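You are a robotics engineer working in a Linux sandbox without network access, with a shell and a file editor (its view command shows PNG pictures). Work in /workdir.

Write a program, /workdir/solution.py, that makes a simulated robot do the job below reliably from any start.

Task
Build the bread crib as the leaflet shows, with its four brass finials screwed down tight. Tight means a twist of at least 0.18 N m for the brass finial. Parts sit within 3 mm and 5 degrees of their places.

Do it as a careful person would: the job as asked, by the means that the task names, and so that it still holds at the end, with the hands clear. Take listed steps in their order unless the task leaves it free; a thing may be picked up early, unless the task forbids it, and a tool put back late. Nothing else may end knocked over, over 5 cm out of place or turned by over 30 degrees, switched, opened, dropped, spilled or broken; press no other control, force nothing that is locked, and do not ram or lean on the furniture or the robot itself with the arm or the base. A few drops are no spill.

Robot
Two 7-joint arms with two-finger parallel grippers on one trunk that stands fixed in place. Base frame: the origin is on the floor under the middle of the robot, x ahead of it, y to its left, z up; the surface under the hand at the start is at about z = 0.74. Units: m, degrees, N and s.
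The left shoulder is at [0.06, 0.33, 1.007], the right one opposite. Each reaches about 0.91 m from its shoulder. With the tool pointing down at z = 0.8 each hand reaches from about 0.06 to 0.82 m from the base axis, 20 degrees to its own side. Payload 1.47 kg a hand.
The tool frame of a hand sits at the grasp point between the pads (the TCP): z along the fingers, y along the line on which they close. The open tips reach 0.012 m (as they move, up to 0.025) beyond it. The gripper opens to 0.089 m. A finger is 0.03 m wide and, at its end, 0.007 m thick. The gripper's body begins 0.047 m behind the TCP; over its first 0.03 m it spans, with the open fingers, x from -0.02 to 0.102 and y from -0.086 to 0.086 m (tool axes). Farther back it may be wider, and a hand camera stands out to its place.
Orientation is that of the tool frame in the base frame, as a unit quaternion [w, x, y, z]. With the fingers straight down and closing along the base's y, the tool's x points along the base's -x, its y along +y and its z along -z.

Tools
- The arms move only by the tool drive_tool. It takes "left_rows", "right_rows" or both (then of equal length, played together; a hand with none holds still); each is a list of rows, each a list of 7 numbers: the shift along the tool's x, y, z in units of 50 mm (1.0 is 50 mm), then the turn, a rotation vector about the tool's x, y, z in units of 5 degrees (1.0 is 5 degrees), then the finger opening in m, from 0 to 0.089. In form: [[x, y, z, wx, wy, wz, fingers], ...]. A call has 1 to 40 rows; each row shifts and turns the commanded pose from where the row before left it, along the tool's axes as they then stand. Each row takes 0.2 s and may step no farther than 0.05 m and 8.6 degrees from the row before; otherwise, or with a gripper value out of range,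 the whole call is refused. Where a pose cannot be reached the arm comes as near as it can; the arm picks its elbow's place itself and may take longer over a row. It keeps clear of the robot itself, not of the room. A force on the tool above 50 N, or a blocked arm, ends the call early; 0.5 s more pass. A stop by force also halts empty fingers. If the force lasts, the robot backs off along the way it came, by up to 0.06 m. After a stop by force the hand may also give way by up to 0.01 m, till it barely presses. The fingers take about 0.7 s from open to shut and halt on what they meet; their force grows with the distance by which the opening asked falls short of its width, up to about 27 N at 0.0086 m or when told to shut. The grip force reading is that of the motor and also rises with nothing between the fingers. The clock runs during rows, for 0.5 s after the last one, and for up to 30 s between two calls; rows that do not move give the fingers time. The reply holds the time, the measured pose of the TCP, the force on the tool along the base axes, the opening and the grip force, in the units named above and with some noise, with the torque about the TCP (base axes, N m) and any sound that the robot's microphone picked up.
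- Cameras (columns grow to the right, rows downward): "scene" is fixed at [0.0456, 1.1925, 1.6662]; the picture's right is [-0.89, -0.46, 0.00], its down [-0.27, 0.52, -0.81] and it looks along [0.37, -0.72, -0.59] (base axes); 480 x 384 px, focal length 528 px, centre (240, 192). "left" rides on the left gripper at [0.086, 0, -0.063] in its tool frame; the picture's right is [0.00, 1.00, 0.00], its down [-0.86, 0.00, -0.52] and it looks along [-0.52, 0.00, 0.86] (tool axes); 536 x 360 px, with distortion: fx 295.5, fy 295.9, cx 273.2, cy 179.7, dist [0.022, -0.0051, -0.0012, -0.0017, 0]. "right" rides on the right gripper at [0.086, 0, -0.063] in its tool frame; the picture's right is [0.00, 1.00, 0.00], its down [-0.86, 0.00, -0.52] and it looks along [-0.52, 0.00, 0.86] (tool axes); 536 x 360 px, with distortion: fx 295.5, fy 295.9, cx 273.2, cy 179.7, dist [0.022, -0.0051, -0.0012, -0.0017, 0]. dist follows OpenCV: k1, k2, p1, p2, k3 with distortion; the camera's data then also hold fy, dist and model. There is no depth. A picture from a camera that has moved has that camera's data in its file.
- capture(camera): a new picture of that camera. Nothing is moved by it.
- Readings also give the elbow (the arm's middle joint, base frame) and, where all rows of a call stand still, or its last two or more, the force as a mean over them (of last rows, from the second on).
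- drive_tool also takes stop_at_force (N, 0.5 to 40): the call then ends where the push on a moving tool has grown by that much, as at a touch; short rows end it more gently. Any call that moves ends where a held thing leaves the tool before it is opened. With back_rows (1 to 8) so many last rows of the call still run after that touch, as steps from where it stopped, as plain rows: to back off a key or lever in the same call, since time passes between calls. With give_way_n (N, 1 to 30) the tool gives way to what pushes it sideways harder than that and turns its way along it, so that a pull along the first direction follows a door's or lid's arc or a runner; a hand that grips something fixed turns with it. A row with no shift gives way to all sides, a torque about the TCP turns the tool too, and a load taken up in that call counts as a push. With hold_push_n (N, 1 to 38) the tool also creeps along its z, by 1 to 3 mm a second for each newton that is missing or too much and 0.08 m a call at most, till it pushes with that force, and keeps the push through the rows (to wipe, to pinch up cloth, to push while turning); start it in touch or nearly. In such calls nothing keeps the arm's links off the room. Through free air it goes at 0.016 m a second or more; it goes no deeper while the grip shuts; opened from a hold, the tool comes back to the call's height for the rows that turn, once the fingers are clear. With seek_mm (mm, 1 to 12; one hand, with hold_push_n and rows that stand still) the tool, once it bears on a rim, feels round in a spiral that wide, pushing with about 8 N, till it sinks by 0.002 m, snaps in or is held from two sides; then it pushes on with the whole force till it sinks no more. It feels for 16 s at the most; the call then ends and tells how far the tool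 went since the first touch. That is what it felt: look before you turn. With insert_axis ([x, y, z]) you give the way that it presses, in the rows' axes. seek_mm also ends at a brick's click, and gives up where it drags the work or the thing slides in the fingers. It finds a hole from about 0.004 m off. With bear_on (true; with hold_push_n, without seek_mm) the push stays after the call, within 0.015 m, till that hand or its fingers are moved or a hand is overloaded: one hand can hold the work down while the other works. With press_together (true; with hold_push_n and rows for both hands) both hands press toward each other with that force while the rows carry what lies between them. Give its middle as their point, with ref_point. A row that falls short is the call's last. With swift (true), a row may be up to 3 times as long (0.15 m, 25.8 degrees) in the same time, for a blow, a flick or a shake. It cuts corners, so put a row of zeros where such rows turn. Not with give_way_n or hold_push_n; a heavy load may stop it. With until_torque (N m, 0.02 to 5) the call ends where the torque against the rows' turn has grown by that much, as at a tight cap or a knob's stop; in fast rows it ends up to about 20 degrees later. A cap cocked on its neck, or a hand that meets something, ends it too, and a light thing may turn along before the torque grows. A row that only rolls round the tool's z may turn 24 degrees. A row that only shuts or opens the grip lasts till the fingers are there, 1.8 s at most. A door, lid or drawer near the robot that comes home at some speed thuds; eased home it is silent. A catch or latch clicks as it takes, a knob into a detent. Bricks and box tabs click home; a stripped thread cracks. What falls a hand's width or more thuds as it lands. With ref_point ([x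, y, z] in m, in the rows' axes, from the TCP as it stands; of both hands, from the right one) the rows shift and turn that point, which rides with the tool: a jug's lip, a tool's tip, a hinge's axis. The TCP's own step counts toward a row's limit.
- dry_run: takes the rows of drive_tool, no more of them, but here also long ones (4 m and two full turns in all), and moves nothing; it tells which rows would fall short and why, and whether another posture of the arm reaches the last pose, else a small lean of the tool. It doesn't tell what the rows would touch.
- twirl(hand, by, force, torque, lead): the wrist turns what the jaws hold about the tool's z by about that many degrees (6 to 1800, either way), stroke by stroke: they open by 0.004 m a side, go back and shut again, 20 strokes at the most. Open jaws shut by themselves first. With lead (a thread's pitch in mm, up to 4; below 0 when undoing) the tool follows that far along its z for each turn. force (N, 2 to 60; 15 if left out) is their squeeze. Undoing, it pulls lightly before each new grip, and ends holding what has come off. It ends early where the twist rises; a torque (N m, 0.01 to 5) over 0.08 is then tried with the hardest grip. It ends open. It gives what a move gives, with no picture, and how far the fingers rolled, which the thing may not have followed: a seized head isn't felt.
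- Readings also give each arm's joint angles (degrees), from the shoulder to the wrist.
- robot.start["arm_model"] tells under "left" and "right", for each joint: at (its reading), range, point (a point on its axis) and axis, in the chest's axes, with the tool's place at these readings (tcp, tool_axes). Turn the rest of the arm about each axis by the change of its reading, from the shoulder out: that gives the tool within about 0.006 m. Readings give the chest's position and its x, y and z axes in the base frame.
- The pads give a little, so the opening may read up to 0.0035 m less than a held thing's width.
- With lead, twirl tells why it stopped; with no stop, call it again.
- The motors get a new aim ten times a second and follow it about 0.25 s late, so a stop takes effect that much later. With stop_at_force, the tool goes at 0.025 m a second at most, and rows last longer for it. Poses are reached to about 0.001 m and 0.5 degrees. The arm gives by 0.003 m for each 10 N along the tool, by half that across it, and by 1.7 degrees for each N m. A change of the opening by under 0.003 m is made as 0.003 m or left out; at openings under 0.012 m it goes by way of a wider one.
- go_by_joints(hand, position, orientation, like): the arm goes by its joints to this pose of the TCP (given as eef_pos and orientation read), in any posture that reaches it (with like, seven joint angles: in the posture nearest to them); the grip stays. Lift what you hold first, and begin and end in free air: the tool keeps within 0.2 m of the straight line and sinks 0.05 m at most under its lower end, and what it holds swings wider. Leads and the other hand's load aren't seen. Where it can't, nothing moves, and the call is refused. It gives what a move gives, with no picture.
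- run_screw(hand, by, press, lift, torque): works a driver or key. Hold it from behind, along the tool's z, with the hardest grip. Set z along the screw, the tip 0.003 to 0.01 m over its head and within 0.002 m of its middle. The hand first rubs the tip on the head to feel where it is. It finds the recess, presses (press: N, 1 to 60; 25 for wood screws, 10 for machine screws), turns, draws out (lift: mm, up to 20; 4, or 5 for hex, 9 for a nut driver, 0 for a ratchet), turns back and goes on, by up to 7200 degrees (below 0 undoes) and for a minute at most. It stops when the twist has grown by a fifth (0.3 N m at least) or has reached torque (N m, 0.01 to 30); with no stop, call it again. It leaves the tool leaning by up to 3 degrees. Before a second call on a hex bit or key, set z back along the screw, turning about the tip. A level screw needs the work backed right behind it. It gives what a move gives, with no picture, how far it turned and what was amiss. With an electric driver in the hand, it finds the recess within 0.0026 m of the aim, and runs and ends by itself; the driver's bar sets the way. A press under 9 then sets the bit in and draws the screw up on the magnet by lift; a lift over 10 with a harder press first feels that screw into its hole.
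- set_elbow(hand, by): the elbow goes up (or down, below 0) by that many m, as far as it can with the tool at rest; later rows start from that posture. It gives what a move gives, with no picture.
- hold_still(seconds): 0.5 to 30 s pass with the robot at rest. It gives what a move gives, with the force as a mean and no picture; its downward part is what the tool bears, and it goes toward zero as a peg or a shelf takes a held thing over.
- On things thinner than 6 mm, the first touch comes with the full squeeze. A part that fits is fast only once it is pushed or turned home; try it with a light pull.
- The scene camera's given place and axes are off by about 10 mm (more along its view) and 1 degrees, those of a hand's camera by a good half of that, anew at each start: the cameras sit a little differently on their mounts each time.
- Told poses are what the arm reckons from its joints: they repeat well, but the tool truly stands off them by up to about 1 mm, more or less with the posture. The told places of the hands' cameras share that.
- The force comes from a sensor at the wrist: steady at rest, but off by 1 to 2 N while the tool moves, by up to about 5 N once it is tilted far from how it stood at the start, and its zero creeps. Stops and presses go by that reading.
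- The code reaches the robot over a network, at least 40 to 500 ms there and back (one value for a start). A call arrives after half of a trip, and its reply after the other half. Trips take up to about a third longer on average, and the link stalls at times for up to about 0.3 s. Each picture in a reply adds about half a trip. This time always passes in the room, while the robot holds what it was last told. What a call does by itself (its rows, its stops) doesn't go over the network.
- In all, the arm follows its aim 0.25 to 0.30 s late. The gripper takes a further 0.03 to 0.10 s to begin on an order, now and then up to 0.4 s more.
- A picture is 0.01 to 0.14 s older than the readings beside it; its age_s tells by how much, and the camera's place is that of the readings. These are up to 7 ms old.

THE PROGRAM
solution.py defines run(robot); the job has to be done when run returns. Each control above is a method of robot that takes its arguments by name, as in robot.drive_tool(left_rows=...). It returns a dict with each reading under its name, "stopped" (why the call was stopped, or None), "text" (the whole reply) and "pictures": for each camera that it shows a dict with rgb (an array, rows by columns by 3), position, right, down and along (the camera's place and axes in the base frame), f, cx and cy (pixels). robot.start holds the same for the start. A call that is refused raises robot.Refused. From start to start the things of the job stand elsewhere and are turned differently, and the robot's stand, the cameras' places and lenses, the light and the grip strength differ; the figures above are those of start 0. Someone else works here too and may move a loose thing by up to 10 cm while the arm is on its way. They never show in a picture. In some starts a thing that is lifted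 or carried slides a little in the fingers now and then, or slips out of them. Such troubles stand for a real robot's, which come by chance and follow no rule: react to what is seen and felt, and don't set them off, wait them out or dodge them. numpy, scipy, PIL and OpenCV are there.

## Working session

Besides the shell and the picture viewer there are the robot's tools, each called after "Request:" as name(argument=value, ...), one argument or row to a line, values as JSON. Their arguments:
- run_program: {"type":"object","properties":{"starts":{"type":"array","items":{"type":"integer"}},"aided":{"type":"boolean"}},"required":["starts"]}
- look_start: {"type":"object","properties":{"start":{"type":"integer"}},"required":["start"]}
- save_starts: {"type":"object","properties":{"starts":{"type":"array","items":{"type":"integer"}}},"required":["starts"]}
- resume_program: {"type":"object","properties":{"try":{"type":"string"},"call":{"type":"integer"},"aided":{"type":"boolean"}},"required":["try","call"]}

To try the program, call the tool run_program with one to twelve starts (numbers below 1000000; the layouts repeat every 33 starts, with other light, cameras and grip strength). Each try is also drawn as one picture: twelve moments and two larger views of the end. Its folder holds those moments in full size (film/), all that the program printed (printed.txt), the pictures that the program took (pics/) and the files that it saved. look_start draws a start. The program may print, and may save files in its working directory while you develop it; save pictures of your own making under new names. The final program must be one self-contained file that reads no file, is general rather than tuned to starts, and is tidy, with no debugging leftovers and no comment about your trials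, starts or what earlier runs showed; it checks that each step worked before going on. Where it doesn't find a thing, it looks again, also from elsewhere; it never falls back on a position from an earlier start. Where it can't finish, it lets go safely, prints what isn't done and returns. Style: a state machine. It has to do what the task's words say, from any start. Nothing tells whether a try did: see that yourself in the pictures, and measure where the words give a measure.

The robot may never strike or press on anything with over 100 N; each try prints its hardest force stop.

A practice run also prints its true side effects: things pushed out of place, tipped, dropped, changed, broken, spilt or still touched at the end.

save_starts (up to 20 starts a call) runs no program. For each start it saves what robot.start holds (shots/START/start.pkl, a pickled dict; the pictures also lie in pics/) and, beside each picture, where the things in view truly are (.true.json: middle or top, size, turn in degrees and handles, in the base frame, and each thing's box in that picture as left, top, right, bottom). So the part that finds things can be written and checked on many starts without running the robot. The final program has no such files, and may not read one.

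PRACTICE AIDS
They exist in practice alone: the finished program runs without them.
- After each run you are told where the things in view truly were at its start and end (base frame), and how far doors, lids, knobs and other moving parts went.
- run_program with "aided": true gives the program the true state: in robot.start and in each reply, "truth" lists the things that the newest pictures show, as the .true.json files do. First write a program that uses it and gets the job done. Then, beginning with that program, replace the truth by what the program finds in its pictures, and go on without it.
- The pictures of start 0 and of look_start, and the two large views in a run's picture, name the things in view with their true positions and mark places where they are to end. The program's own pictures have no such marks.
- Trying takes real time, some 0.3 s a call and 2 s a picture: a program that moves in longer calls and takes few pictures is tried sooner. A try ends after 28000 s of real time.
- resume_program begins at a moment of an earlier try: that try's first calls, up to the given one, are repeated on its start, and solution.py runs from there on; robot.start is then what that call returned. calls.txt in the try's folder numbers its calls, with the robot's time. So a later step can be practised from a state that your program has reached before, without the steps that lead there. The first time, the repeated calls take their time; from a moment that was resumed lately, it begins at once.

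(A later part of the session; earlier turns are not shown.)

Request:
run_program(
  starts=[0,1,2,3,4,5,6,7,8,9,10,11],
  aided=true,
)

```text
start 0: the program ran to its end; ended at 117 s after 50 calls; force stops 0; side effects: none; picture: runs/017_start0/film.png
truly, at the start (base frame, m): crib base middle [0.442, 0.164, 0.807], turned -179.0 degrees; ash spindle middle [0.564, 0.499, 0.804], turned -90.0 degrees; ash spindle middle [0.564, 0.453, 0.804], turned -90.0 degrees; ash spindle middle [0.564, 0.407, 0.804], turned -90.0 degrees; ash spindle middle [0.564, 0.361, 0.804], turned -90.0 degrees; ash spindle middle [0.616, 0.499, 0.804], turned -90.0 degrees; ash spindle middle [0.616, 0.453, 0.804], turned -90.0 degrees; ash spindle middle [0.616, 0.407, 0.804], turned -90.0 degrees; ash spindle middle [0.616, 0.361, 0.804], turned -90.0 degrees; turned post middle [0.587, -0.206, 0.782], turned -158.0 degrees; turned post middle [0.632, -0.002, 0.782], turned 61.0 degrees; turned post middle [0.549, -0.358, 0.782], turned -52.0 degrees; turned post middle [0.622, 0.143, 0.782], turned 107.0 degrees; long rail middle [0.753, 0.54, 0.748], turned 109.0 degrees; short rail middle [0.783, 0.153, 0.748], turned 86.0 degrees; long rail middle [0.709, 0.187, 0.748], turned -85.0 degrees
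truly, at the end (base frame, m): crib base middle [0.442, 0.164, 0.807], turned -179.0 degrees; ash spindle middle [0.564, 0.499, 0.804], turned -90.0 degrees; ash spindle middle [0.564, 0.453, 0.804], turned -90.0 degrees; ash spindle middle [0.564, 0.407, 0.804], turned -90.0 degrees; ash spindle middle [0.564, 0.361, 0.804], turned -90.0 degrees; ash spindle middle [0.616, 0.499, 0.804], turned -90.0 degrees; ash spindle middle [0.616, 0.453, 0.804], turned -90.0 degrees; ash spindle middle [0.616, 0.407, 0.804], turned -90.0 degrees; ash spindle middle [0.616, 0.361, 0.804], turned -90.0 degrees; turned post middle [0.632, -0.002, 0.782], turned 61.0 degrees; turned post middle [0.549, -0.358, 0.782], turned -52.0 degrees; turned post middle [0.622, 0.143, 0.782], turned 107.0 degrees; long rail middle [0.753, 0.54, 0.748], turned 109.0 degrees; short rail middle [0.783, 0.153, 0.748], turned 86.0 degrees; long rail middle [0.709, 0.187, 0.748], turned -85.0 degrees; short rail middle [0.721, -0.179, 0.748], turned 67.0 degrees
left 0 [-0.3542 -0.418  -0.525 ] [21.2, -59.6, 3.3, 172.6, 4.8, 32.0, -3.0] None
left 70 [-0.1477 -0.0238 -0.375 ] [-0.8, -27.0, 18.4, 142.7, 12.6, 51.8, 56.2] None
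left 140 [-0.6505 -0.0027  0.15  ] [-15.7, -17.4, 33.7, 129.5, 10.5, 65.4, 128.9] None
left -70 [-0.0665  0.2001 -0.15  ] [24.0, -25.9, 3.1, 143.2, 0.9, 50.4, -66.8] None
left -140 [-0.4731 -0.3277 -0.375 ] [34.6, -14.3, -8.1, 129.6, -2.2, 64.5, -135.8] None
right 0 [0. 0. 0.] [54.0, -6.9, -1.7, 137.7, -1.1, 14.3, 0.9] None
right 70 [ 0.3884  0.615  -0.15  ] [56.6, 14.7, -2.1, 99.9, 0.2, 53.4, -67.6] None
right 140 [ 0.2394  0.0837 -0.15  ] [47.3, 27.0, 8.6, 79.0, -3.7, 74.1, -136.3] None
right -70 [ 0.5761  0.3449 -0.3   ] [68.6, 15.4, -21.2, 100.1, 8.0, 53.4, 62.3] None
right -140 [ 0.0159 -0.2544  0.    ] [73.1, 29.8, -30.9, 78.6, 15.3, 75.7, 129.6] None
real 59 cpu 1

start 1: the program ran to its end; ended at 115 s after 50 calls; force stops 0; side effects: none; picture: runs/017_start1/film.png
truly, at the start (base frame, m): crib base middle [0.487, 0.008, 0.807], turned 100.0 degrees; ash spindle middle [0.614, 0.349, 0.804], turned -90.0 degrees; ash spindle middle [0.614, 0.303, 0.804], turned -90.0 degrees; ash spindle middle [0.614, 0.257, 0.804], turned -90.0 degrees; ash spindle middle [0.614, 0.211, 0.804], turned -90.0 degrees; ash spindle middle [0.666, 0.349, 0.804], turned -90.0 degrees; ash spindle middle [0.666, 0.303, 0.804], turned -90.0 degrees; ash spindle middle [0.666, 0.257, 0.804], turned -90.0 degrees; ash spindle middle [0.666, 0.211, 0.804], turned -90.0 degrees; turned post middle [0.752, -0.165, 0.782], turned 79.0 degrees; turned post middle [0.643, -0.264, 0.782], turned -82.0 degrees; turned post middle [0.443, -0.205, 0.782], turned 33.0 degrees; turned post middle [0.699, -0.349, 0.782], turned -131.0 degrees; long rail middle [0.724, 0.163, 0.748], turned 90.0 degrees; short rail middle [0.633, -0.476, 0.748], turned 129.0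 degrees; long rail middle [0.848, 0.307, 0.748], turned 89.0 degrees
truly, at the end (base frame, m): crib base middle [0.487, 0.008, 0.807], turned 100.0 degrees; ash spindle middle [0.614, 0.349, 0.804], turned -90.0 degrees; ash spindle middle [0.614, 0.303, 0.804], turned -90.0 degrees; ash spindle middle [0.614, 0.257, 0.804], turned -90.0 degrees; ash spindle middle [0.614, 0.211, 0.804], turned -90.0 degrees; ash spindle middle [0.666, 0.349, 0.804], turned -90.0 degrees; ash spindle middle [0.666, 0.303, 0.804], turned -90.0 degrees; ash spindle middle [0.666, 0.257, 0.804], turned -90.0 degrees; ash spindle middle [0.666, 0.211, 0.804], turned -90.0 degrees; turned post middle [0.752, -0.165, 0.782], turned 79.0 degrees; turned post middle [0.643, -0.264, 0.782], turned -82.0 degrees; turned post middle [0.443, -0.205, 0.782], turned 33.0 degrees; turned post middle [0.699, -0.349, 0.782], turned -131.0 degrees; long rail middle [0.724, 0.163, 0.748], turned 90.0 degrees; short rail middle [0.633, -0.476, 0.748], turned 129.0 degrees; long rail middle [0.848, 0.307, 0.748], turned 89.0 degrees
left 0 [-0.395   0.4397 -0.45  ] [34.3, -25.2, 3.1, 154.4, 5.0, 15.8, -3.9] None
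left 70 [ 0.2829 -0.2195 -0.45  ] [18.6, -2.3, 15.3, 120.9, 1.5, 49.4, 65.9] None
left 140 [ 0.2233 -0.1163 -0.45  ] [21.7, 8.9, 14.6, 104.3, -2.4, 67.3, 140.2] None
left -70 [-0.7048 -0.3706  0.    ] [18.7, -2.7, 21.1, 121.2, 0.7, 49.2, -67.6] None
left -140 [ 0.2605 -0.3211 -0.15  ] [17.7, 9.3, 22.7, 104.3, -3.9, 67.3, -135.3] None
right 0 [-0.108   0.5393  0.375 ] [54.5, -23.7, -18.0, 151.8, -19.6, 16.6, 14.3] None
right 70 [-0.0342 -0.0671  0.15  ] [73.5, -0.5, -32.2, 118.7, -1.0, 49.8, -66.7] None
right 140 [-0.3974 -0.1539  0.3   ] [70.1, 11.9, -32.9, 102.2, 7.0, 67.8, -143.2] None
right -70 [ 0.144  -0.5027  0.    ] [78.9, -0.6, -43.4, 118.8, 0.4, 49.9, 66.9] None
right -140 [0.0328 0.057  0.375 ] [81.9, 15.6, -50.7, 101.6, 12.9, 69.1, 129.3] None
real 59 cpu 1

start 2: the program ran to its end; ended at 118 s after 50 calls; force stops 0; side effects: none; picture: runs/017_start2/film.png
truly, at the start (base frame, m): crib base middle [0.51, 0.149, 0.807], turned -94.0 degrees; ash spindle middle [0.564, 0.449, 0.804], turned -90.0 degrees; ash spindle middle [0.564, 0.403, 0.804], turned -90.0 degrees; ash spindle middle [0.564, 0.357, 0.804], turned -90.0 degrees; ash spindle middle [0.564, 0.311, 0.804], turned -90.0 degrees; ash spindle middle [0.616, 0.449, 0.804], turned -90.0 degrees; ash spindle middle [0.616, 0.403, 0.804], turned -90.0 degrees; ash spindle middle [0.616, 0.357, 0.804], turned -90.0 degrees; ash spindle middle [0.616, 0.311, 0.804], turned -90.0 degrees; turned post middle [0.601, -0.113, 0.782], turned 99.0 degrees; turned post middle [0.729, 0.05, 0.782], turned 79.0 degrees; turned post middle [0.451, -0.067, 0.782], turned 64.0 degrees; turned post middle [0.587, -0.2, 0.782], turned -59.0 degrees; long rail middle [0.701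, 0.295, 0.748], turned -85.0 degrees; short rail middle [0.659, 0.02, 0.748], turned -87.0 degrees; long rail middle [0.771, 0.278, 0.748], turned -90.0 degrees
truly, at the end (base frame, m): crib base middle [0.51, 0.149, 0.807], turned -94.0 degrees; ash spindle middle [0.564, 0.449, 0.804], turned -90.0 degrees; ash spindle middle [0.564, 0.403, 0.804], turned -90.0 degrees; ash spindle middle [0.564, 0.357, 0.804], turned -90.0 degrees; ash spindle middle [0.564, 0.311, 0.804], turned -90.0 degrees; ash spindle middle [0.616, 0.449, 0.804], turned -90.0 degrees; ash spindle middle [0.616, 0.403, 0.804], turned -90.0 degrees; ash spindle middle [0.616, 0.311, 0.804], turned -90.0 degrees; turned post middle [0.601, -0.113, 0.782], turned 99.0 degrees; turned post middle [0.729, 0.05, 0.782], turned 79.0 degrees; turned post middle [0.451, -0.067, 0.782], turned 64.0 degrees; long rail middle [0.701, 0.295, 0.748], turned -85.0 degrees; short rail middle [0.659, 0.02, 0.748], turned -87.0 degrees; long rail middle [0.771, 0.278, 0.748], turned -90.0 degrees; short rail middle [0.772, -0.092, 0.748], turned 87.0 degrees; brass finial middle [0.521, -0.338, 0.754], turned 142.0 degrees
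left 0 [0.2915 0.1042 0.075 ] [31.5, -37.8, -11.7, 161.8, -17.2, 21.3, 12.4] None
left 70 [-0.285   0.0728  0.    ] [21.9, -12.0, -3.2, 131.1, 0.1, 48.7, 66.8] None
left 140 [-0.0639 -0.1524  0.3   ] [17.7, -0.9, 2.3, 115.7, 0.1, 65.3, 138.0] None
left -70 [-0.1918 -0.0817  0.45  ] [33.7, -11.9, -8.1, 130.8, -3.0, 49.0, -64.9] None
left -140 [-0.0191 -0.0836  0.    ] [36.4, -1.3, -12.4, 116.3, -0.5, 64.7, -137.6] None
right 0 [ 0.0711  0.0011 -0.45  ] [26.9, -0.7, 19.9, 130.9, 0.0, 14.7, 0.3] None
right 70 [0.2413 0.006  0.15  ] [28.1, 22.8, 25.6, 90.8, -12.8, 56.8, -59.9] None
right 140 [ 0.1565  0.2953 -0.15  ] [27.4, 39.6, 34.7, 64.8, -21.5, 81.7, -128.2] None
right -70 [ 0.2704 -0.3361  0.3   ] [41.6, 20.8, 3.4, 91.3, -0.9, 55.7, 68.1] None
right -140 [ 0.3535  0.1814 -0.075 ] [49.8, 35.6, -7.0, 65.5, 3.8, 79.2, 136.7] None
real 63 cpu 1

start 3: the program ran to its end; ended at 107 s after 50 calls; force stops 0; side effects: none; picture: runs/017_start3/film.png
truly, at the start (base frame, m): crib base middle [0.517, 0.076, 0.807], turned 15.0 degrees; ash spindle middle [0.564, 0.399, 0.804], turned -90.0 degrees; ash spindle middle [0.564, 0.353, 0.804], turned -90.0 degrees; ash spindle middle [0.564, 0.307, 0.804], turned -90.0 degrees; ash spindle middle [0.564, 0.261, 0.804], turned -90.0 degrees; ash spindle middle [0.616, 0.399, 0.804], turned -90.0 degrees; ash spindle middle [0.616, 0.353, 0.804], turned -90.0 degrees; ash spindle middle [0.616, 0.307, 0.804], turned -90.0 degrees; ash spindle middle [0.616, 0.261, 0.804], turned -90.0 degrees; turned post middle [0.435, -0.202, 0.782], turned -22.0 degrees; turned post middle [0.557, -0.175, 0.782], turned 123.0 degrees; turned post middle [0.482, -0.075, 0.782], turned -57.0 degrees; turned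 post middle [0.578, -0.397, 0.782], turned 45.0 degrees; long rail middle [0.715, 0.147, 0.748], turned 95.0 degrees; short rail middle [0.67, -0.279, 0.748], turned -95.0 degrees; long rail middle [0.784, 0.241, 0.748], turned -90.0 degrees
truly, at the end (base frame, m): crib base middle [0.517, 0.076, 0.807], turned 15.0 degrees; ash spindle middle [0.564, 0.399, 0.804], turned -90.0 degrees; ash spindle middle [0.564, 0.353, 0.804], turned -90.0 degrees; ash spindle middle [0.564, 0.307, 0.804], turned -90.0 degrees; ash spindle middle [0.564, 0.261, 0.804], turned -90.0 degrees; ash spindle middle [0.616, 0.399, 0.804], turned -90.0 degrees; ash spindle middle [0.616, 0.353, 0.804], turned -90.0 degrees; ash spindle middle [0.616, 0.307, 0.804], turned -90.0 degrees; ash spindle middle [0.616, 0.261, 0.804], turned -90.0 degrees; turned post middle [0.435, -0.202, 0.782], turned -22.0 degrees; turned post middle [0.557, -0.175, 0.782], turned 123.0 degrees; turned post middle [0.482, -0.075, 0.782], turned -57.0 degrees; turned post middle [0.578, -0.397, 0.782], turned 45.0 degrees; long rail middle [0.715, 0.147, 0.748], turned 95.0 degrees; short rail middle [0.67, -0.279, 0.748], turned -95.0 degrees; long rail middle [0.784, 0.241, 0.748], turned -90.0 degrees
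left 0 [ 0.0841 -0.0699 -0.675 ] [29.8, -27.8, -0.9, 156.3, -0.8, 16.5, 0.6] None
left 70 [ 0.4105  0.039  -0.075 ] [15.7, -4.7, 10.1, 123.7, 1.9, 48.7, 65.6] None
left 140 [ 0.1852 -0.0483 -0.075 ] [16.8, 6.2, 11.0, 107.5, -1.4, 66.4, 139.2] None
left -70 [-0.4868 -0.24    0.375 ] [18.0, -4.7, 13.9, 123.3, 0.8, 49.4, -67.5] None
left -140 [ 0.1019 -0.3422  0.    ] [17.5, 6.4, 14.0, 107.3, -1.7, 66.5, -137.1] None
right 0 [-0.1903 -0.2362  0.    ] [63.2, -9.9, -22.3, 139.9, -11.4, 14.6, 8.2] None
right 70 [-0.1129  0.0486  0.225 ] [68.8, 13.2, -27.0, 103.4, 7.1, 52.9, -72.4] None
right 140 [ 0.1279 -0.6816  0.675 ] [56.7, 24.7, -17.7, 83.1, 7.9, 73.4, -143.1] None
right -70 [-0.0821 -0.5057  0.    ] [84.5, 17.9, -51.1, 103.0, 18.2, 54.6, 55.5] None
right -140 [-0.0986  0.0891 -0.225 ] [80.4, 35.6, -57.0, 81.9, 29.9, 78.6, 120.8] None
real 56 cpu 1

start 4: the program ran to its end; ended at 112 s after 50 calls; force stops 0; side effects: none; picture: runs/017_start4/film.png
truly, at the start (base frame, m): crib base middle [0.488, 0.045, 0.807], turned 13.0 degrees; ash spindle middle [0.564, 0.349, 0.804], turned -90.0 degrees; ash spindle middle [0.564, 0.303, 0.804], turned -90.0 degrees; ash spindle middle [0.564, 0.257, 0.804], turned -90.0 degrees; ash spindle middle [0.564, 0.211, 0.804], turned -90.0 degrees; ash spindle middle [0.616, 0.349, 0.804], turned -90.0 degrees; ash spindle middle [0.616, 0.303, 0.804], turned -90.0 degrees; ash spindle middle [0.616, 0.257, 0.804], turned -90.0 degrees; ash spindle middle [0.616, 0.211, 0.804], turned -90.0 degrees; turned post middle [0.542, -0.322, 0.782], turned 155.0 degrees; turned post middle [0.642, -0.395, 0.782], turned -40.0 degrees; turned post middle [0.583, -0.146, 0.782], turned -126.0 degrees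; turned post middle [0.548, -0.096, 0.782], turned 86.0 degrees; long rail middle [0.447, 0.297, 0.748], turned 61.0 degrees; short rail middle [0.689, -0.066, 0.748], turned -83.0 degrees; long rail middle [0.691, 0.293, 0.748], turned 90.0 degrees
truly, at the end (base frame, m): crib base middle [0.488, 0.045, 0.807], turned 13.0 degrees; ash spindle middle [0.564, 0.349, 0.804], turned -90.0 degrees; ash spindle middle [0.564, 0.303, 0.804], turned -90.0 degrees; ash spindle middle [0.564, 0.257, 0.804], turned -90.0 degrees; ash spindle middle [0.564, 0.211, 0.804], turned -90.0 degrees; ash spindle middle [0.616, 0.349, 0.804], turned -90.0 degrees; ash spindle middle [0.616, 0.303, 0.804], turned -90.0 degrees; ash spindle middle [0.616, 0.257, 0.804], turned -90.0 degrees; ash spindle middle [0.616, 0.211, 0.804], turned -90.0 degrees; turned post middle [0.542, -0.322, 0.782], turned 155.0 degrees; turned post middle [0.642, -0.395, 0.782], turned -40.0 degrees; turned post middle [0.583, -0.146, 0.782], turned -126.0 degrees; turned post middle [0.548, -0.096, 0.782], turned 86.0 degrees; long rail middle [0.447, 0.297, 0.748], turned 61.0 degrees; short rail middle [0.689, -0.066, 0.748], turned -83.0 degrees; long rail middle [0.691, 0.293, 0.748], turned 90.0 degrees
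left 0 [-0.362  0.464 -0.075] [30.6, -30.1, 3.7, 157.6, 4.7, 17.7, -3.5] None
left 70 [ 0.3624  0.4468 -0.075 ] [13.1, -6.5, 16.9, 125.2, 3.4, 49.0, 64.3] None
left 140 [ 0.2109 -0.37   -0.15  ] [13.5, 4.9, 19.0, 109.3, -1.7, 66.1, 139.5] None
left -70 [-0.7645  0.2365 -0.15  ] [18.2, -6.7, 18.0, 125.4, 2.1, 49.0, -68.6] None
left -140 [-0.1265 -0.0772  0.075 ] [18.9, 4.6, 17.2, 109.6, -1.5, 65.9, -137.1] None
right 0 [-0.247  0.078  0.075] [47.8, -17.7, -7.2, 148.0, -6.4, 14.6, 4.8] None
right 70 [ 0.2018 -0.0055 -0.225 ] [56.6, 4.0, -13.0, 113.9, 0.6, 50.0, -67.9] None
right 140 [ 0.1311 -0.2082 -0.15  ] [52.7, 15.3, -11.3, 95.8, 3.2, 69.2, -140.5] None
right -70 [-0.0314 -0.4707 -0.075 ] [60.2, 4.3, -22.2, 113.7, 2.4, 50.4, 65.7] None
right -140 [0.1766 0.2953 0.3   ] [61.5, 16.6, -25.3, 95.4, 7.4, 69.8, 133.3] None
real 58 cpu 1

start 5: the program ran to its end; ended at 127 s after 50 calls; force stops 0; side effects: none; picture: runs/017_start5/film.png
truly, at the start (base frame, m): crib base middle [0.467, 0.088, 0.807], turned 69.0 degrees; ash spindle middle [0.564, 0.449, 0.804], turned -90.0 degrees; ash spindle middle [0.564, 0.403, 0.804], turned -90.0 degrees; ash spindle middle [0.564, 0.357, 0.804], turned -90.0 degrees; ash spindle middle [0.564, 0.311, 0.804], turned -90.0 degrees; ash spindle middle [0.616, 0.449, 0.804], turned -90.0 degrees; ash spindle middle [0.616, 0.403, 0.804], turned -90.0 degrees; ash spindle middle [0.616, 0.357, 0.804], turned -90.0 degrees; ash spindle middle [0.616, 0.311, 0.804], turned -90.0 degrees; turned post middle [0.732, -0.202, 0.782], turned -4.0 degrees; turned post middle [0.527, -0.21, 0.782], turned -84.0 degrees; turned post middle [0.521, -0.118, 0.782], turned -173.0 degrees; turned post middle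 [0.652, -0.212, 0.782], turned -83.0 degrees; long rail middle [0.708, 0.22, 0.748], turned -92.0 degrees; short rail middle [0.736, 0.01, 0.748], turned -25.0 degrees; long rail middle [0.764, 0.298, 0.748], turned -89.0 degrees
truly, at the end (base frame, m): crib base middle [0.467, 0.088, 0.807], turned 69.0 degrees; ash spindle middle [0.564, 0.449, 0.804], turned -90.0 degrees; ash spindle middle [0.564, 0.403, 0.804], turned -90.0 degrees; ash spindle middle [0.564, 0.357, 0.804], turned -90.0 degrees; ash spindle middle [0.564, 0.311, 0.804], turned -90.0 degrees; ash spindle middle [0.616, 0.449, 0.804], turned -90.0 degrees; ash spindle middle [0.616, 0.403, 0.804], turned -90.0 degrees; ash spindle middle [0.616, 0.357, 0.804], turned -90.0 degrees; ash spindle middle [0.616, 0.311, 0.804], turned -90.0 degrees; turned post middle [0.732, -0.202, 0.782], turned -4.0 degrees; turned post middle [0.527, -0.21, 0.782], turned -84.0 degrees; turned post middle [0.521, -0.118, 0.782], turned -173.0 degrees; turned post middle [0.652, -0.212, 0.782], turned -83.0 degrees; long rail middle [0.708, 0.22, 0.748], turned -92.0 degrees; short rail middle [0.736, 0.01, 0.748], turned -25.0 degrees; long rail middle [0.764, 0.298, 0.748], turned -89.0 degrees
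left 0 [-0.2445 -0.5406  0.    ] [31.6, -40.8, -0.9, 164.4, -1.2, 21.4, 1.1] None
left 70 [-0.3789 -0.1426 -0.075 ] [13.6, -14.4, 13.1, 133.0, 5.1, 49.3, 63.0] None
left 140 [-0.2374 -0.1554 -0.225 ] [7.7, -3.6, 20.5, 118.7, 1.5, 64.5, 137.0] None
left -70 [-0.0011 -0.2641 -0.075 ] [26.1, -14.1, 7.5, 133.1, 1.7, 48.9, -68.1] None
left -140 [ 0.1949 -0.0389 -0.15  ] [30.3, -3.2, 2.3, 118.4, 0.2, 64.7, -138.1] None
right 0 [-0.6018 -0.4866 -0.45  ] [62.3, -15.4, -17.6, 145.4, -13.0, 14.6, 9.4] None
right 70 [-0.651  -0.6683 -0.45  ] [70.4, 7.1, -23.0, 110.5, 3.0, 51.1, -69.5] None
right 140 [ 0.0424 -0.2561 -0.15  ] [63.2, 18.7, -18.8, 91.9, 6.3, 70.4, -142.5] None
right -70 [-0.1022 -0.4703  0.225 ] [88.4, 9.8, -48.0, 110.0, 10.3, 51.8, 60.3] None
right -140 [ 0.0063 -0.3649  0.075 ] [87.6, 27.1, -54.7, 91.0, 22.6, 73.7, 123.5] None
real 63 cpu 1

start 6: the program ran to its end; ended at 125 s after 50 calls; force stops 0; side effects: none; picture: runs/017_start6/film.png
truly, at the start (base frame, m): crib base middle [0.595, 0.0, 0.807], turned -90.0 degrees; ash spindle middle [0.564, 0.349, 0.804], turned -90.0 degrees; ash spindle middle [0.564, 0.303, 0.804], turned -90.0 degrees; ash spindle middle [0.564, 0.257, 0.804], turned -90.0 degrees; ash spindle middle [0.564, 0.211, 0.804], turned -90.0 degrees; ash spindle middle [0.616, 0.349, 0.804], turned -90.0 degrees; ash spindle middle [0.616, 0.303, 0.804], turned -90.0 degrees; ash spindle middle [0.616, 0.257, 0.804], turned -90.0 degrees; ash spindle middle [0.616, 0.211, 0.804], turned -90.0 degrees; turned post middle [0.69, -0.332, 0.782], turned -25.0 degrees; turned post middle [0.774, -0.343, 0.782], turned 100.0 degrees; turned post middle [0.409, -0.238, 0.782], turned -146.0 degrees; turned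 post middle [0.509, -0.475, 0.782], turned -122.0 degrees; long rail middle [0.6, 0.157, 0.748], turned 1.0 degrees; short rail middle [0.708, -0.092, 0.748], turned -91.0 degrees; long rail middle [0.797, 0.296, 0.748], turned 161.0 degrees
truly, at the end (base frame, m): crib base middle [0.595, 0.0, 0.807], turned -90.0 degrees; ash spindle middle [0.564, 0.257, 0.804], turned -90.0 degrees; ash spindle middle [0.564, 0.211, 0.804], turned -90.0 degrees; ash spindle middle [0.616, 0.303, 0.804], turned -90.0 degrees; ash spindle middle [0.616, 0.257, 0.804], turned -90.0 degrees; ash spindle middle [0.616, 0.211, 0.804], turned -90.0 degrees; turned post middle [0.69, -0.332, 0.782], turned -25.0 degrees; turned post middle [0.774, -0.343, 0.782], turned 100.0 degrees; turned post middle [0.409, -0.238, 0.782], turned -146.0 degrees; turned post middle [0.509, -0.475, 0.782], turned -122.0 degrees; long rail middle [0.6, 0.157, 0.748], turned 1.0 degrees; short rail middle [0.708, -0.092, 0.748], turned -91.0 degrees; long rail middle [0.797, 0.296, 0.748], turned 161.0 degrees; short rail middle [0.779, -0.14, 0.748], turned -97.0 degrees; brass finial middle [0.523, -0.161, 0.754], turned -97.0 degrees; brass finial middle [0.656, -0.179, 0.754], turned -39.0 degrees
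left 0 [-0.3126 -0.6954 -0.3   ] [30.0, -5.9, 1.8, 136.8, 0.5, 14.1, -0.3] None
left 70 [0.1429 0.2039 0.075 ] [29.5, 15.3, -0.3, 99.0, 0.5, 53.8, 67.2] None
left 140 [ 0.0773  0.1974 -0.225 ] [38.8, 28.1, -11.9, 77.6, 5.9, 74.7, 135.1] None
left -70 [-0.0241 -0.1484 -0.15  ] [18.1, 16.2, 18.2, 98.6, -7.0, 54.3, -63.1] None
left -140 [ 0.1661 -0.6367 -0.15  ] [13.8, 30.4, 27.2, 76.8, -13.8, 76.1, -130.3] None
right 0 [-0.3975 -0.0385 -0.525 ] [-66.4, 31.5, 101.5, 131.4, -63.0, 31.4, 44.1] None
right 70 [-0.2483  0.0814 -0.675 ] [-26.1, 47.1, 84.3, 95.6, -54.2, 71.8, -36.0] None
right 140 [-0.3582 -0.0334 -0.3   ] [-11.6, 57.6, 84.4, 73.5, -57.4, 94.3, -110.0] None
right -70 [-0.3896 -0.1261  0.    ] [-22.7, 28.3, 63.1, 97.7, -30.1, 59.3, 86.7] None
right -140 [ 0.1476  0.2542 -0.375 ] [-0.7, 35.0, 45.1, 76.4, -24.6, 78.5, 152.4] None
real 64 cpu 1

start 7: the program ran to its end; ended at 120 s after 50 calls; force stops 0; side effects: none; picture: runs/017_start7/film.png
truly, at the start (base frame, m): crib base middle [0.582, 0.128, 0.807], turned -91.0 degrees; ash spindle middle [0.564, 0.449, 0.804], turned -90.0 degrees; ash spindle middle [0.564, 0.403, 0.804], turned -90.0 degrees; ash spindle middle [0.564, 0.357, 0.804], turned -90.0 degrees; ash spindle middle [0.564, 0.311, 0.804], turned -90.0 degrees; ash spindle middle [0.616, 0.449, 0.804], turned -90.0 degrees; ash spindle middle [0.616, 0.403, 0.804], turned -90.0 degrees; ash spindle middle [0.616, 0.357, 0.804], turned -90.0 degrees; ash spindle middle [0.616, 0.311, 0.804], turned -90.0 degrees; turned post middle [0.517, -0.076, 0.782], turned -81.0 degrees; turned post middle [0.626, -0.265, 0.782], turned -37.0 degrees; turned post middle [0.44, -0.001, 0.782], turned 127.0 degrees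; turned post middle [0.522, -0.219, 0.782], turned 156.0 degrees; long rail middle [0.7, 0.299, 0.748], turned -91.0 degrees; short rail middle [0.692, -0.14, 0.748], turned -100.0 degrees; long rail middle [0.77, 0.209, 0.748], turned 98.0 degrees
truly, at the end (base frame, m): crib base middle [0.582, 0.128, 0.807], turned -91.0 degrees; ash spindle middle [0.564, 0.449, 0.804], turned -90.0 degrees; ash spindle middle [0.564, 0.403, 0.804], turned -90.0 degrees; ash spindle middle [0.564, 0.357, 0.804], turned -90.0 degrees; ash spindle middle [0.564, 0.311, 0.804], turned -90.0 degrees; ash spindle middle [0.616, 0.449, 0.804], turned -90.0 degrees; ash spindle middle [0.616, 0.403, 0.804], turned -90.0 degrees; ash spindle middle [0.616, 0.357, 0.804], turned -90.0 degrees; ash spindle middle [0.616, 0.311, 0.804], turned -90.0 degrees; turned post middle [0.44, -0.001, 0.782], turned 127.0 degrees; turned post middle [0.522, -0.219, 0.782], turned 156.0 degrees; long rail middle [0.7, 0.299, 0.748], turned -91.0 degrees; short rail middle [0.692, -0.14, 0.748], turned -100.0 degrees; long rail middle [0.77, 0.209, 0.748], turned 98.0 degrees; short rail middle [0.79, -0.014, 0.748], turned -98.0 degrees; brass finial middle [0.426, 0.092, 0.754], turned -83.0 degrees
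left 0 [ 0.4934 -0.2047 -0.675 ] [38.8, -20.2, -19.4, 149.2, -19.2, 15.7, 14.3] None
left 70 [-0.1612 -0.0166 -0.15  ] [34.9, 2.5, -16.8, 115.6, 1.7, 50.2, 66.3] None
left 140 [ 0.1577  0.1177 -0.3   ] [41.0, 14.2, -24.3, 98.5, 6.2, 68.5, 134.0] None
left -70 [ 0.0725 -0.1396 -0.225 ] [30.1, 2.5, -6.2, 115.4, -0.2, 50.4, -67.4] None
left -140 [ 0.0511  0.0055 -0.15  ] [28.3, 13.2, -6.1, 98.4, 1.6, 68.3, -139.5] None
right 0 [0. 0. 0.] [76.4, 7.3, -35.1, 122.9, 12.3, 16.6, -9.0] None
right 70 [ 0.2003 -0.0595  0.45  ] [59.8, 30.7, -22.3, 78.6, 12.4, 60.9, -74.8] None
right 140 [ 0.2808 -0.1201  0.45  ] [46.5, 48.9, -9.5, 43.3, 7.1, 88.1, -141.0] None
right -70 [0.3229 0.0585 0.525 ] [71.2, 37.1, -46.7, 77.6, 30.4, 65.0, 51.9] None
right -140 [0.1637 0.1472 0.15  ] [57.2, 56.1, -49.5, 40.5, 39.3, 94.3, 126.4] None
real 64 cpu 1

start 8: the program ran to its end; ended at 134 s after 50 calls; force stops 0; side effects: none; picture: runs/017_start8/film.png
truly, at the start (base frame, m): crib base middle [0.501, 0.222, 0.808], turned -163.0 degrees; ash spindle middle [0.564, 0.499, 0.804], turned -90.0 degrees; ash spindle middle [0.564, 0.453, 0.804], turned -90.0 degrees; ash spindle middle [0.564, 0.407, 0.804], turned -90.0 degrees; ash spindle middle [0.564, 0.361, 0.804], turned -90.0 degrees; ash spindle middle [0.616, 0.499, 0.804], turned -90.0 degrees; ash spindle middle [0.616, 0.453, 0.804], turned -90.0 degrees; ash spindle middle [0.616, 0.407, 0.804], turned -90.0 degrees; ash spindle middle [0.616, 0.361, 0.804], turned -90.0 degrees; turned post middle [0.757, -0.058, 0.782], turned 47.0 degrees; turned post middle [0.492, -0.145, 0.782], turned -7.0 degrees; turned post middle [0.605, -0.241, 0.782], turned -67.0 degrees; turned post middle [0.605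, -0.341, 0.782], turned 110.0 degrees; long rail middle [0.692, 0.315, 0.748], turned -88.0 degrees; short rail middle [0.504, -0.028, 0.748], turned 105.0 degrees; long rail middle [0.773, 0.335, 0.748], turned -102.0 degrees
truly, at the end (base frame, m): crib base middle [0.501, 0.222, 0.808], turned -163.0 degrees; ash spindle middle [0.564, 0.499, 0.804], turned -90.0 degrees; ash spindle middle [0.564, 0.453, 0.804], turned -90.0 degrees; ash spindle middle [0.564, 0.407, 0.804], turned -90.0 degrees; ash spindle middle [0.564, 0.361, 0.804], turned -90.0 degrees; ash spindle middle [0.616, 0.499, 0.804], turned -90.0 degrees; ash spindle middle [0.616, 0.453, 0.804], turned -90.0 degrees; ash spindle middle [0.616, 0.407, 0.804], turned -90.0 degrees; ash spindle middle [0.616, 0.361, 0.804], turned -90.0 degrees; turned post middle [0.757, -0.058, 0.782], turned 47.0 degrees; turned post middle [0.492, -0.145, 0.782], turned -7.0 degrees; turned post middle [0.605, -0.241, 0.782], turned -67.0 degrees; turned post middle [0.605, -0.341, 0.782], turned 110.0 degrees; long rail middle [0.692, 0.315, 0.748], turned -88.0 degrees; short rail middle [0.504, -0.028, 0.748], turned 105.0 degrees; long rail middle [0.773, 0.335, 0.748], turned -102.0 degrees
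left 0 [0.2616 0.1034 0.    ] [28.6, -48.0, -18.4, 166.2, -27.6, 27.0, 18.9] None
left 70 [-0.1189 -0.0667 -0.6   ] [23.4, -18.1, -12.3, 136.4, -4.3, 49.7, 69.7] None
left 140 [-0.0267  0.3373 -0.375 ] [15.6, -6.7, -3.7, 122.2, -0.6, 64.7, 138.5] None
left -70 [-0.0231 -0.0759 -0.15  ] [41.4, -19.5, -22.4, 136.5, -11.0, 50.1, -58.3] None
left -140 [0.0464 0.3113 0.075 ] [50.3, -8.4, -32.9, 122.5, -5.0, 64.5, -133.9] None
right 0 [-0.9102 -0.2521 -0.15  ] [72.8, 8.5, -21.4, 120.2, 8.7, 17.2, -6.4] None
right 70 [-0.391  -0.3011  0.3   ] [58.8, 32.0, -7.6, 74.6, 4.5, 61.8, -70.5] None
right 140 [-0.183  -0.2141  0.375 ] [51.5, 50.8, 3.0, 39.6, -2.2, 89.8, -138.1] None
right -70 [-0.3674 -0.3373 -0.15  ] [71.0, 35.4, -31.9, 74.1, 21.2, 63.9, 57.0] None
right -140 [-0.6124 -0.1367 -0.6   ] [63.5, 54.7, -38.2, 38.9, 30.4, 92.8, 129.2] None
real 67 cpu 1

start 9: the program ran to its end; ended at 111 s after 50 calls; force stops 0; side effects: none; picture: runs/017_start9/film.png
truly, at the start (base frame, m): crib base middle [0.546, 0.068, 0.807], turned -18.0 degrees; ash spindle middle [0.614, 0.349, 0.804], turned -90.0 degrees; ash spindle middle [0.614, 0.303, 0.804], turned -90.0 degrees; ash spindle middle [0.614, 0.257, 0.804], turned -90.0 degrees; ash spindle middle [0.614, 0.211, 0.804], turned -90.0 degrees; ash spindle middle [0.666, 0.349, 0.804], turned -90.0 degrees; ash spindle middle [0.666, 0.303, 0.804], turned -90.0 degrees; ash spindle middle [0.666, 0.257, 0.804], turned -90.0 degrees; ash spindle middle [0.666, 0.211, 0.804], turned -90.0 degrees; turned post middle [0.603, -0.372, 0.782], turned -54.0 degrees; turned post middle [0.565, -0.274, 0.782], turned 111.0 degrees; turned post middle [0.621, -0.264, 0.782], turned 20.0 degrees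; turned post middle [0.896, -0.321, 0.782], turned -159.0 degrees; long rail middle [0.749, 0.133, 0.748], turned -91.0 degrees; short rail middle [0.774, -0.205, 0.748], turned 90.0 degrees; long rail middle [0.827, 0.11, 0.748], turned -100.0 degrees
truly, at the end (base frame, m): crib base middle [0.546, 0.068, 0.807], turned -18.0 degrees; ash spindle middle [0.614, 0.349, 0.804], turned -90.0 degrees; ash spindle middle [0.614, 0.303, 0.804], turned -90.0 degrees; ash spindle middle [0.614, 0.257, 0.804], turned -90.0 degrees; ash spindle middle [0.614, 0.211, 0.804], turned -90.0 degrees; ash spindle middle [0.666, 0.349, 0.804], turned -90.0 degrees; ash spindle middle [0.666, 0.303, 0.804], turned -90.0 degrees; ash spindle middle [0.666, 0.257, 0.804], turned -90.0 degrees; ash spindle middle [0.666, 0.211, 0.804], turned -90.0 degrees; turned post middle [0.603, -0.372, 0.782], turned -54.0 degrees; turned post middle [0.565, -0.274, 0.782], turned 111.0 degrees; turned post middle [0.621, -0.264, 0.782], turned 20.0 degrees; turned post middle [0.896, -0.321, 0.782], turned -159.0 degrees; long rail middle [0.749, 0.133, 0.748], turned -91.0 degrees; short rail middle [0.774, -0.205, 0.748], turned 90.0 degrees; long rail middle [0.827, 0.11, 0.748], turned -100.0 degrees
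left 0 [ 0.5142  0.2659 -0.375 ] [34.0, -21.2, -6.5, 151.0, -6.5, 15.1, 4.6] None
left 70 [-0.2164  0.5689  0.15  ] [25.4, 0.9, 0.0, 117.2, 0.8, 50.1, 66.5] None
left 140 [ 0.0298  0.1124 -0.15  ] [28.7, 11.6, -2.2, 100.4, 0.3, 67.8, 138.1] None
left -70 [-0.244  -0.5384  0.    ] [20.8, 1.1, 10.6, 117.1, -1.2, 50.1, -66.2] None
left -140 [ 0.2057 -0.1111 -0.075 ] [17.4, 12.3, 14.0, 99.9, -3.1, 68.4, -136.2] None
right 0 [-0.4848  0.198  -0.75  ] [59.2, -6.3, -20.2, 137.0, -6.5, 13.9, 4.9] None
right 70 [ 0.0272 -0.0825 -0.3   ] [61.2, 16.3, -22.0, 99.0, 7.2, 54.0, -72.5] None
right 140 [-0.016  -0.2135  0.    ] [47.6, 28.0, -9.3, 77.5, 4.7, 74.9, -141.0] None
right -70 [ 0.249   0.0693 -0.375 ] [76.7, 21.0, -46.5, 98.4, 19.7, 56.1, 55.1] None
right -140 [-0.4267 -0.032  -0.075 ] [72.8, 37.1, -51.8, 76.7, 28.8, 79.5, 122.3] None
real 57 cpu 1

start 10: the program ran to its end; ended at 121 s after 50 calls; force stops 0; side effects: none; picture: runs/017_start10/film.png
truly, at the start (base frame, m): crib base middle [0.532, 0.13, 0.807], turned -178.0 degrees; ash spindle middle [0.614, 0.499, 0.804], turned -90.0 degrees; ash spindle middle [0.614, 0.453, 0.804], turned -90.0 degrees; ash spindle middle [0.614, 0.407, 0.804], turned -90.0 degrees; ash spindle middle [0.614, 0.361, 0.804], turned -90.0 degrees; ash spindle middle [0.666, 0.499, 0.804], turned -90.0 degrees; ash spindle middle [0.666, 0.453, 0.804], turned -90.0 degrees; ash spindle middle [0.666, 0.407, 0.804], turned -90.0 degrees; ash spindle middle [0.666, 0.361, 0.804], turned -90.0 degrees; turned post middle [0.518, -0.005, 0.782], turned 89.0 degrees; turned post middle [0.54, -0.267, 0.782], turned -58.0 degrees; turned post middle [0.755, 0.068, 0.782], turned -5.0 degrees; turned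 post middle [0.743, -0.265, 0.782], turned -25.0 degrees; long rail middle [0.773, 0.435, 0.748], turned -91.0 degrees; short rail middle [0.63, -0.083, 0.748], turned -136.0 degrees; long rail middle [0.62, 0.256, 0.748], turned -172.0 degrees
truly, at the end (base frame, m): crib base middle [0.532, 0.13, 0.807], turned -178.0 degrees; ash spindle middle [0.614, 0.499, 0.804], turned -90.0 degrees; ash spindle middle [0.614, 0.453, 0.804], turned -90.0 degrees; ash spindle middle [0.614, 0.407, 0.804], turned -90.0 degrees; ash spindle middle [0.614, 0.361, 0.804], turned -90.0 degrees; ash spindle middle [0.666, 0.499, 0.804], turned -90.0 degrees; ash spindle middle [0.666, 0.453, 0.804], turned -90.0 degrees; ash spindle middle [0.666, 0.407, 0.804], turned -90.0 degrees; ash spindle middle [0.666, 0.361, 0.804], turned -90.0 degrees; turned post middle [0.518, -0.005, 0.782], turned 89.0 degrees; turned post middle [0.54, -0.267, 0.782], turned -58.0 degrees; turned post middle [0.755, 0.068, 0.782], turned -5.0 degrees; turned post middle [0.743, -0.265, 0.782], turned -25.0 degrees; long rail middle [0.773, 0.435, 0.748], turned -91.0 degrees; short rail middle [0.63, -0.083, 0.748], turned -136.0 degrees; long rail middle [0.62, 0.256, 0.748], turned -172.0 degrees
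left 0 [-0.3379 -0.0057 -0.6   ] [48.7, -33.4, -29.1, 156.1, -37.0, 21.9, 26.7] None
left 70 [ 0.0789 -0.7959 -0.45  ] [50.1, -7.3, -29.1, 125.5, -4.2, 49.0, 70.0] None
left 140 [-0.2068 -0.2301 -0.075 ] [46.7, 4.6, -26.3, 109.9, 2.1, 66.0, 136.7] None
left -70 [-0.2049 -0.2975  0.075 ] [56.3, -7.5, -29.2, 125.6, -5.9, 49.1, -62.7] None
left -140 [-0.2196  0.0514  0.375 ] [53.9, 4.8, -30.3, 109.7, 2.9, 66.3, -140.4] None
right 0 [-0.5941  0.1815  0.45  ] [49.3, -0.5, -5.0, 130.6, 0.0, 14.8, 0.1] None
right 70 [-0.3227 -0.0825  0.3   ] [47.2, 21.2, -0.7, 90.6, -0.3, 56.1, -67.7] None
right 140 [0.0842 0.0185 0.375 ] [38.7, 36.3, 11.2, 64.6, -6.5, 79.8, -135.4] None
right -70 [-0.0878 -0.0481  0.225 ] [60.7, 22.8, -22.8, 90.3, 11.2, 56.9, 61.1] None
right -140 [-0.1183 -0.1063  0.075 ] [61.3, 38.8, -30.5, 64.6, 18.8, 81.2, 129.1] None
real 61 cpu 1

start 11: the program ran to its end; ended at 105 s after 50 calls; force stops 0; side effects: none; picture: runs/017_start11/film.png
truly, at the start (base frame, m): crib base middle [0.691, 0.011, 0.807], turned -90.0 degrees; ash spindle middle [0.664, 0.349, 0.804], turned -90.0 degrees; ash spindle middle [0.664, 0.303, 0.804], turned -90.0 degrees; ash spindle middle [0.664, 0.257, 0.804], turned -90.0 degrees; ash spindle middle [0.664, 0.211, 0.804], turned -90.0 degrees; ash spindle middle [0.716, 0.349, 0.804], turned -90.0 degrees; ash spindle middle [0.716, 0.303, 0.804], turned -90.0 degrees; ash spindle middle [0.716, 0.257, 0.804], turned -90.0 degrees; ash spindle middle [0.716, 0.211, 0.804], turned -90.0 degrees; turned post middle [0.842, -0.414, 0.782], turned -61.0 degrees; turned post middle [0.807, -0.073, 0.782], turned 14.0 degrees; turned post middle [0.716, -0.436, 0.782], turned -170.0 degrees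; turned post middle [0.567, -0.09, 0.782], turned 113.0 degrees; long rail middle [0.808, 0.099, 0.748], turned -90.0 degrees; short rail middle [0.823, -0.211, 0.748], turned -55.0 degrees; long rail middle [0.65, 0.429, 0.748], turned 164.0 degrees
truly, at the end (base frame, m): crib base middle [0.691, 0.011, 0.807], turned -90.0 degrees; ash spindle middle [0.664, 0.349, 0.804], turned -90.0 degrees; ash spindle middle [0.664, 0.303, 0.804], turned -90.0 degrees; ash spindle middle [0.664, 0.257, 0.804], turned -90.0 degrees; ash spindle middle [0.664, 0.211, 0.804], turned -90.0 degrees; ash spindle middle [0.716, 0.349, 0.804], turned -90.0 degrees; ash spindle middle [0.716, 0.303, 0.804], turned -90.0 degrees; ash spindle middle [0.716, 0.257, 0.804], turned -90.0 degrees; ash spindle middle [0.716, 0.211, 0.804], turned -90.0 degrees; turned post middle [0.842, -0.414, 0.782], turned -61.0 degrees; turned post middle [0.807, -0.073, 0.782], turned 14.0 degrees; turned post middle [0.716, -0.436, 0.782], turned -170.0 degrees; turned post middle [0.567, -0.09, 0.782], turned 113.0 degrees; long rail middle [0.808, 0.099, 0.748], turned -90.0 degrees; short rail middle [0.823, -0.211, 0.748], turned -55.0 degrees; long rail middle [0.65, 0.429, 0.748], turned 164.0 degrees
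left 0 [0.7638 0.0927 0.    ] [24.9, 8.2, 1.9, 120.0, -1.3, 16.7, 1.0] None
left 70 [ 0.4154 -0.15    0.15  ] [30.2, 32.3, -8.0, 74.2, 5.4, 61.7, 65.2] None
left 140 [ 0.2719  0.2409 -0.075 ] [32.2, 51.1, -17.4, 40.3, 13.4, 89.7, 134.3] None
left -70 [ 0.3739 -0.0691 -0.45  ] [17.4, 32.9, 16.6, 74.4, -11.0, 61.9, -62.1] None
left -140 [-0.3203  0.0226 -0.45  ] [18.9, 52.5, 25.2, 39.4, -19.8, 91.0, -132.5] None
right 0 [-0.2714  0.1    -0.45  ] [38.0, 10.0, -9.6, 117.9, 5.0, 17.2, -3.8] None
right 70 [-0.164   0.1198 -0.15  ] [30.6, 34.7, -0.1, 70.0, -0.4, 63.4, -67.8] None
right 140 [ 0.4656 -0.0204 -0.225 ] [25.4, 51.7, 11.4, 38.5, -8.8, 90.4, -135.9] None
right -70 [ 0.2046 -0.4058  0.    ] [40.8, 36.5, -22.4, 69.5, 15.5, 64.7, 60.2] None
right -140 [ 0.0538 -0.0821  0.15  ] [37.2, 53.9, -29.2, 37.4, 23.2, 92.4, 131.5] None
real 55 cpu 1
```

```bash
cd /workdir; ls runs; tail -n 11 runs/02[01]*/printed.txt
```

```text
003_start0
004_start0
005_start0
006_start0
007_start0
008_start0
009_start0
010_start0
011_start0
012_start0
013_start0
014_start0
015_start0
016_start0
017_start0
017_start1
017_start10
017_start11
017_start2
017_start3
017_start4
017_start5
017_start6
017_start7
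017_start8
017_start9tail: cannot open 'runs/02[01]*/printed.txt' for reading: No such file or directory
```

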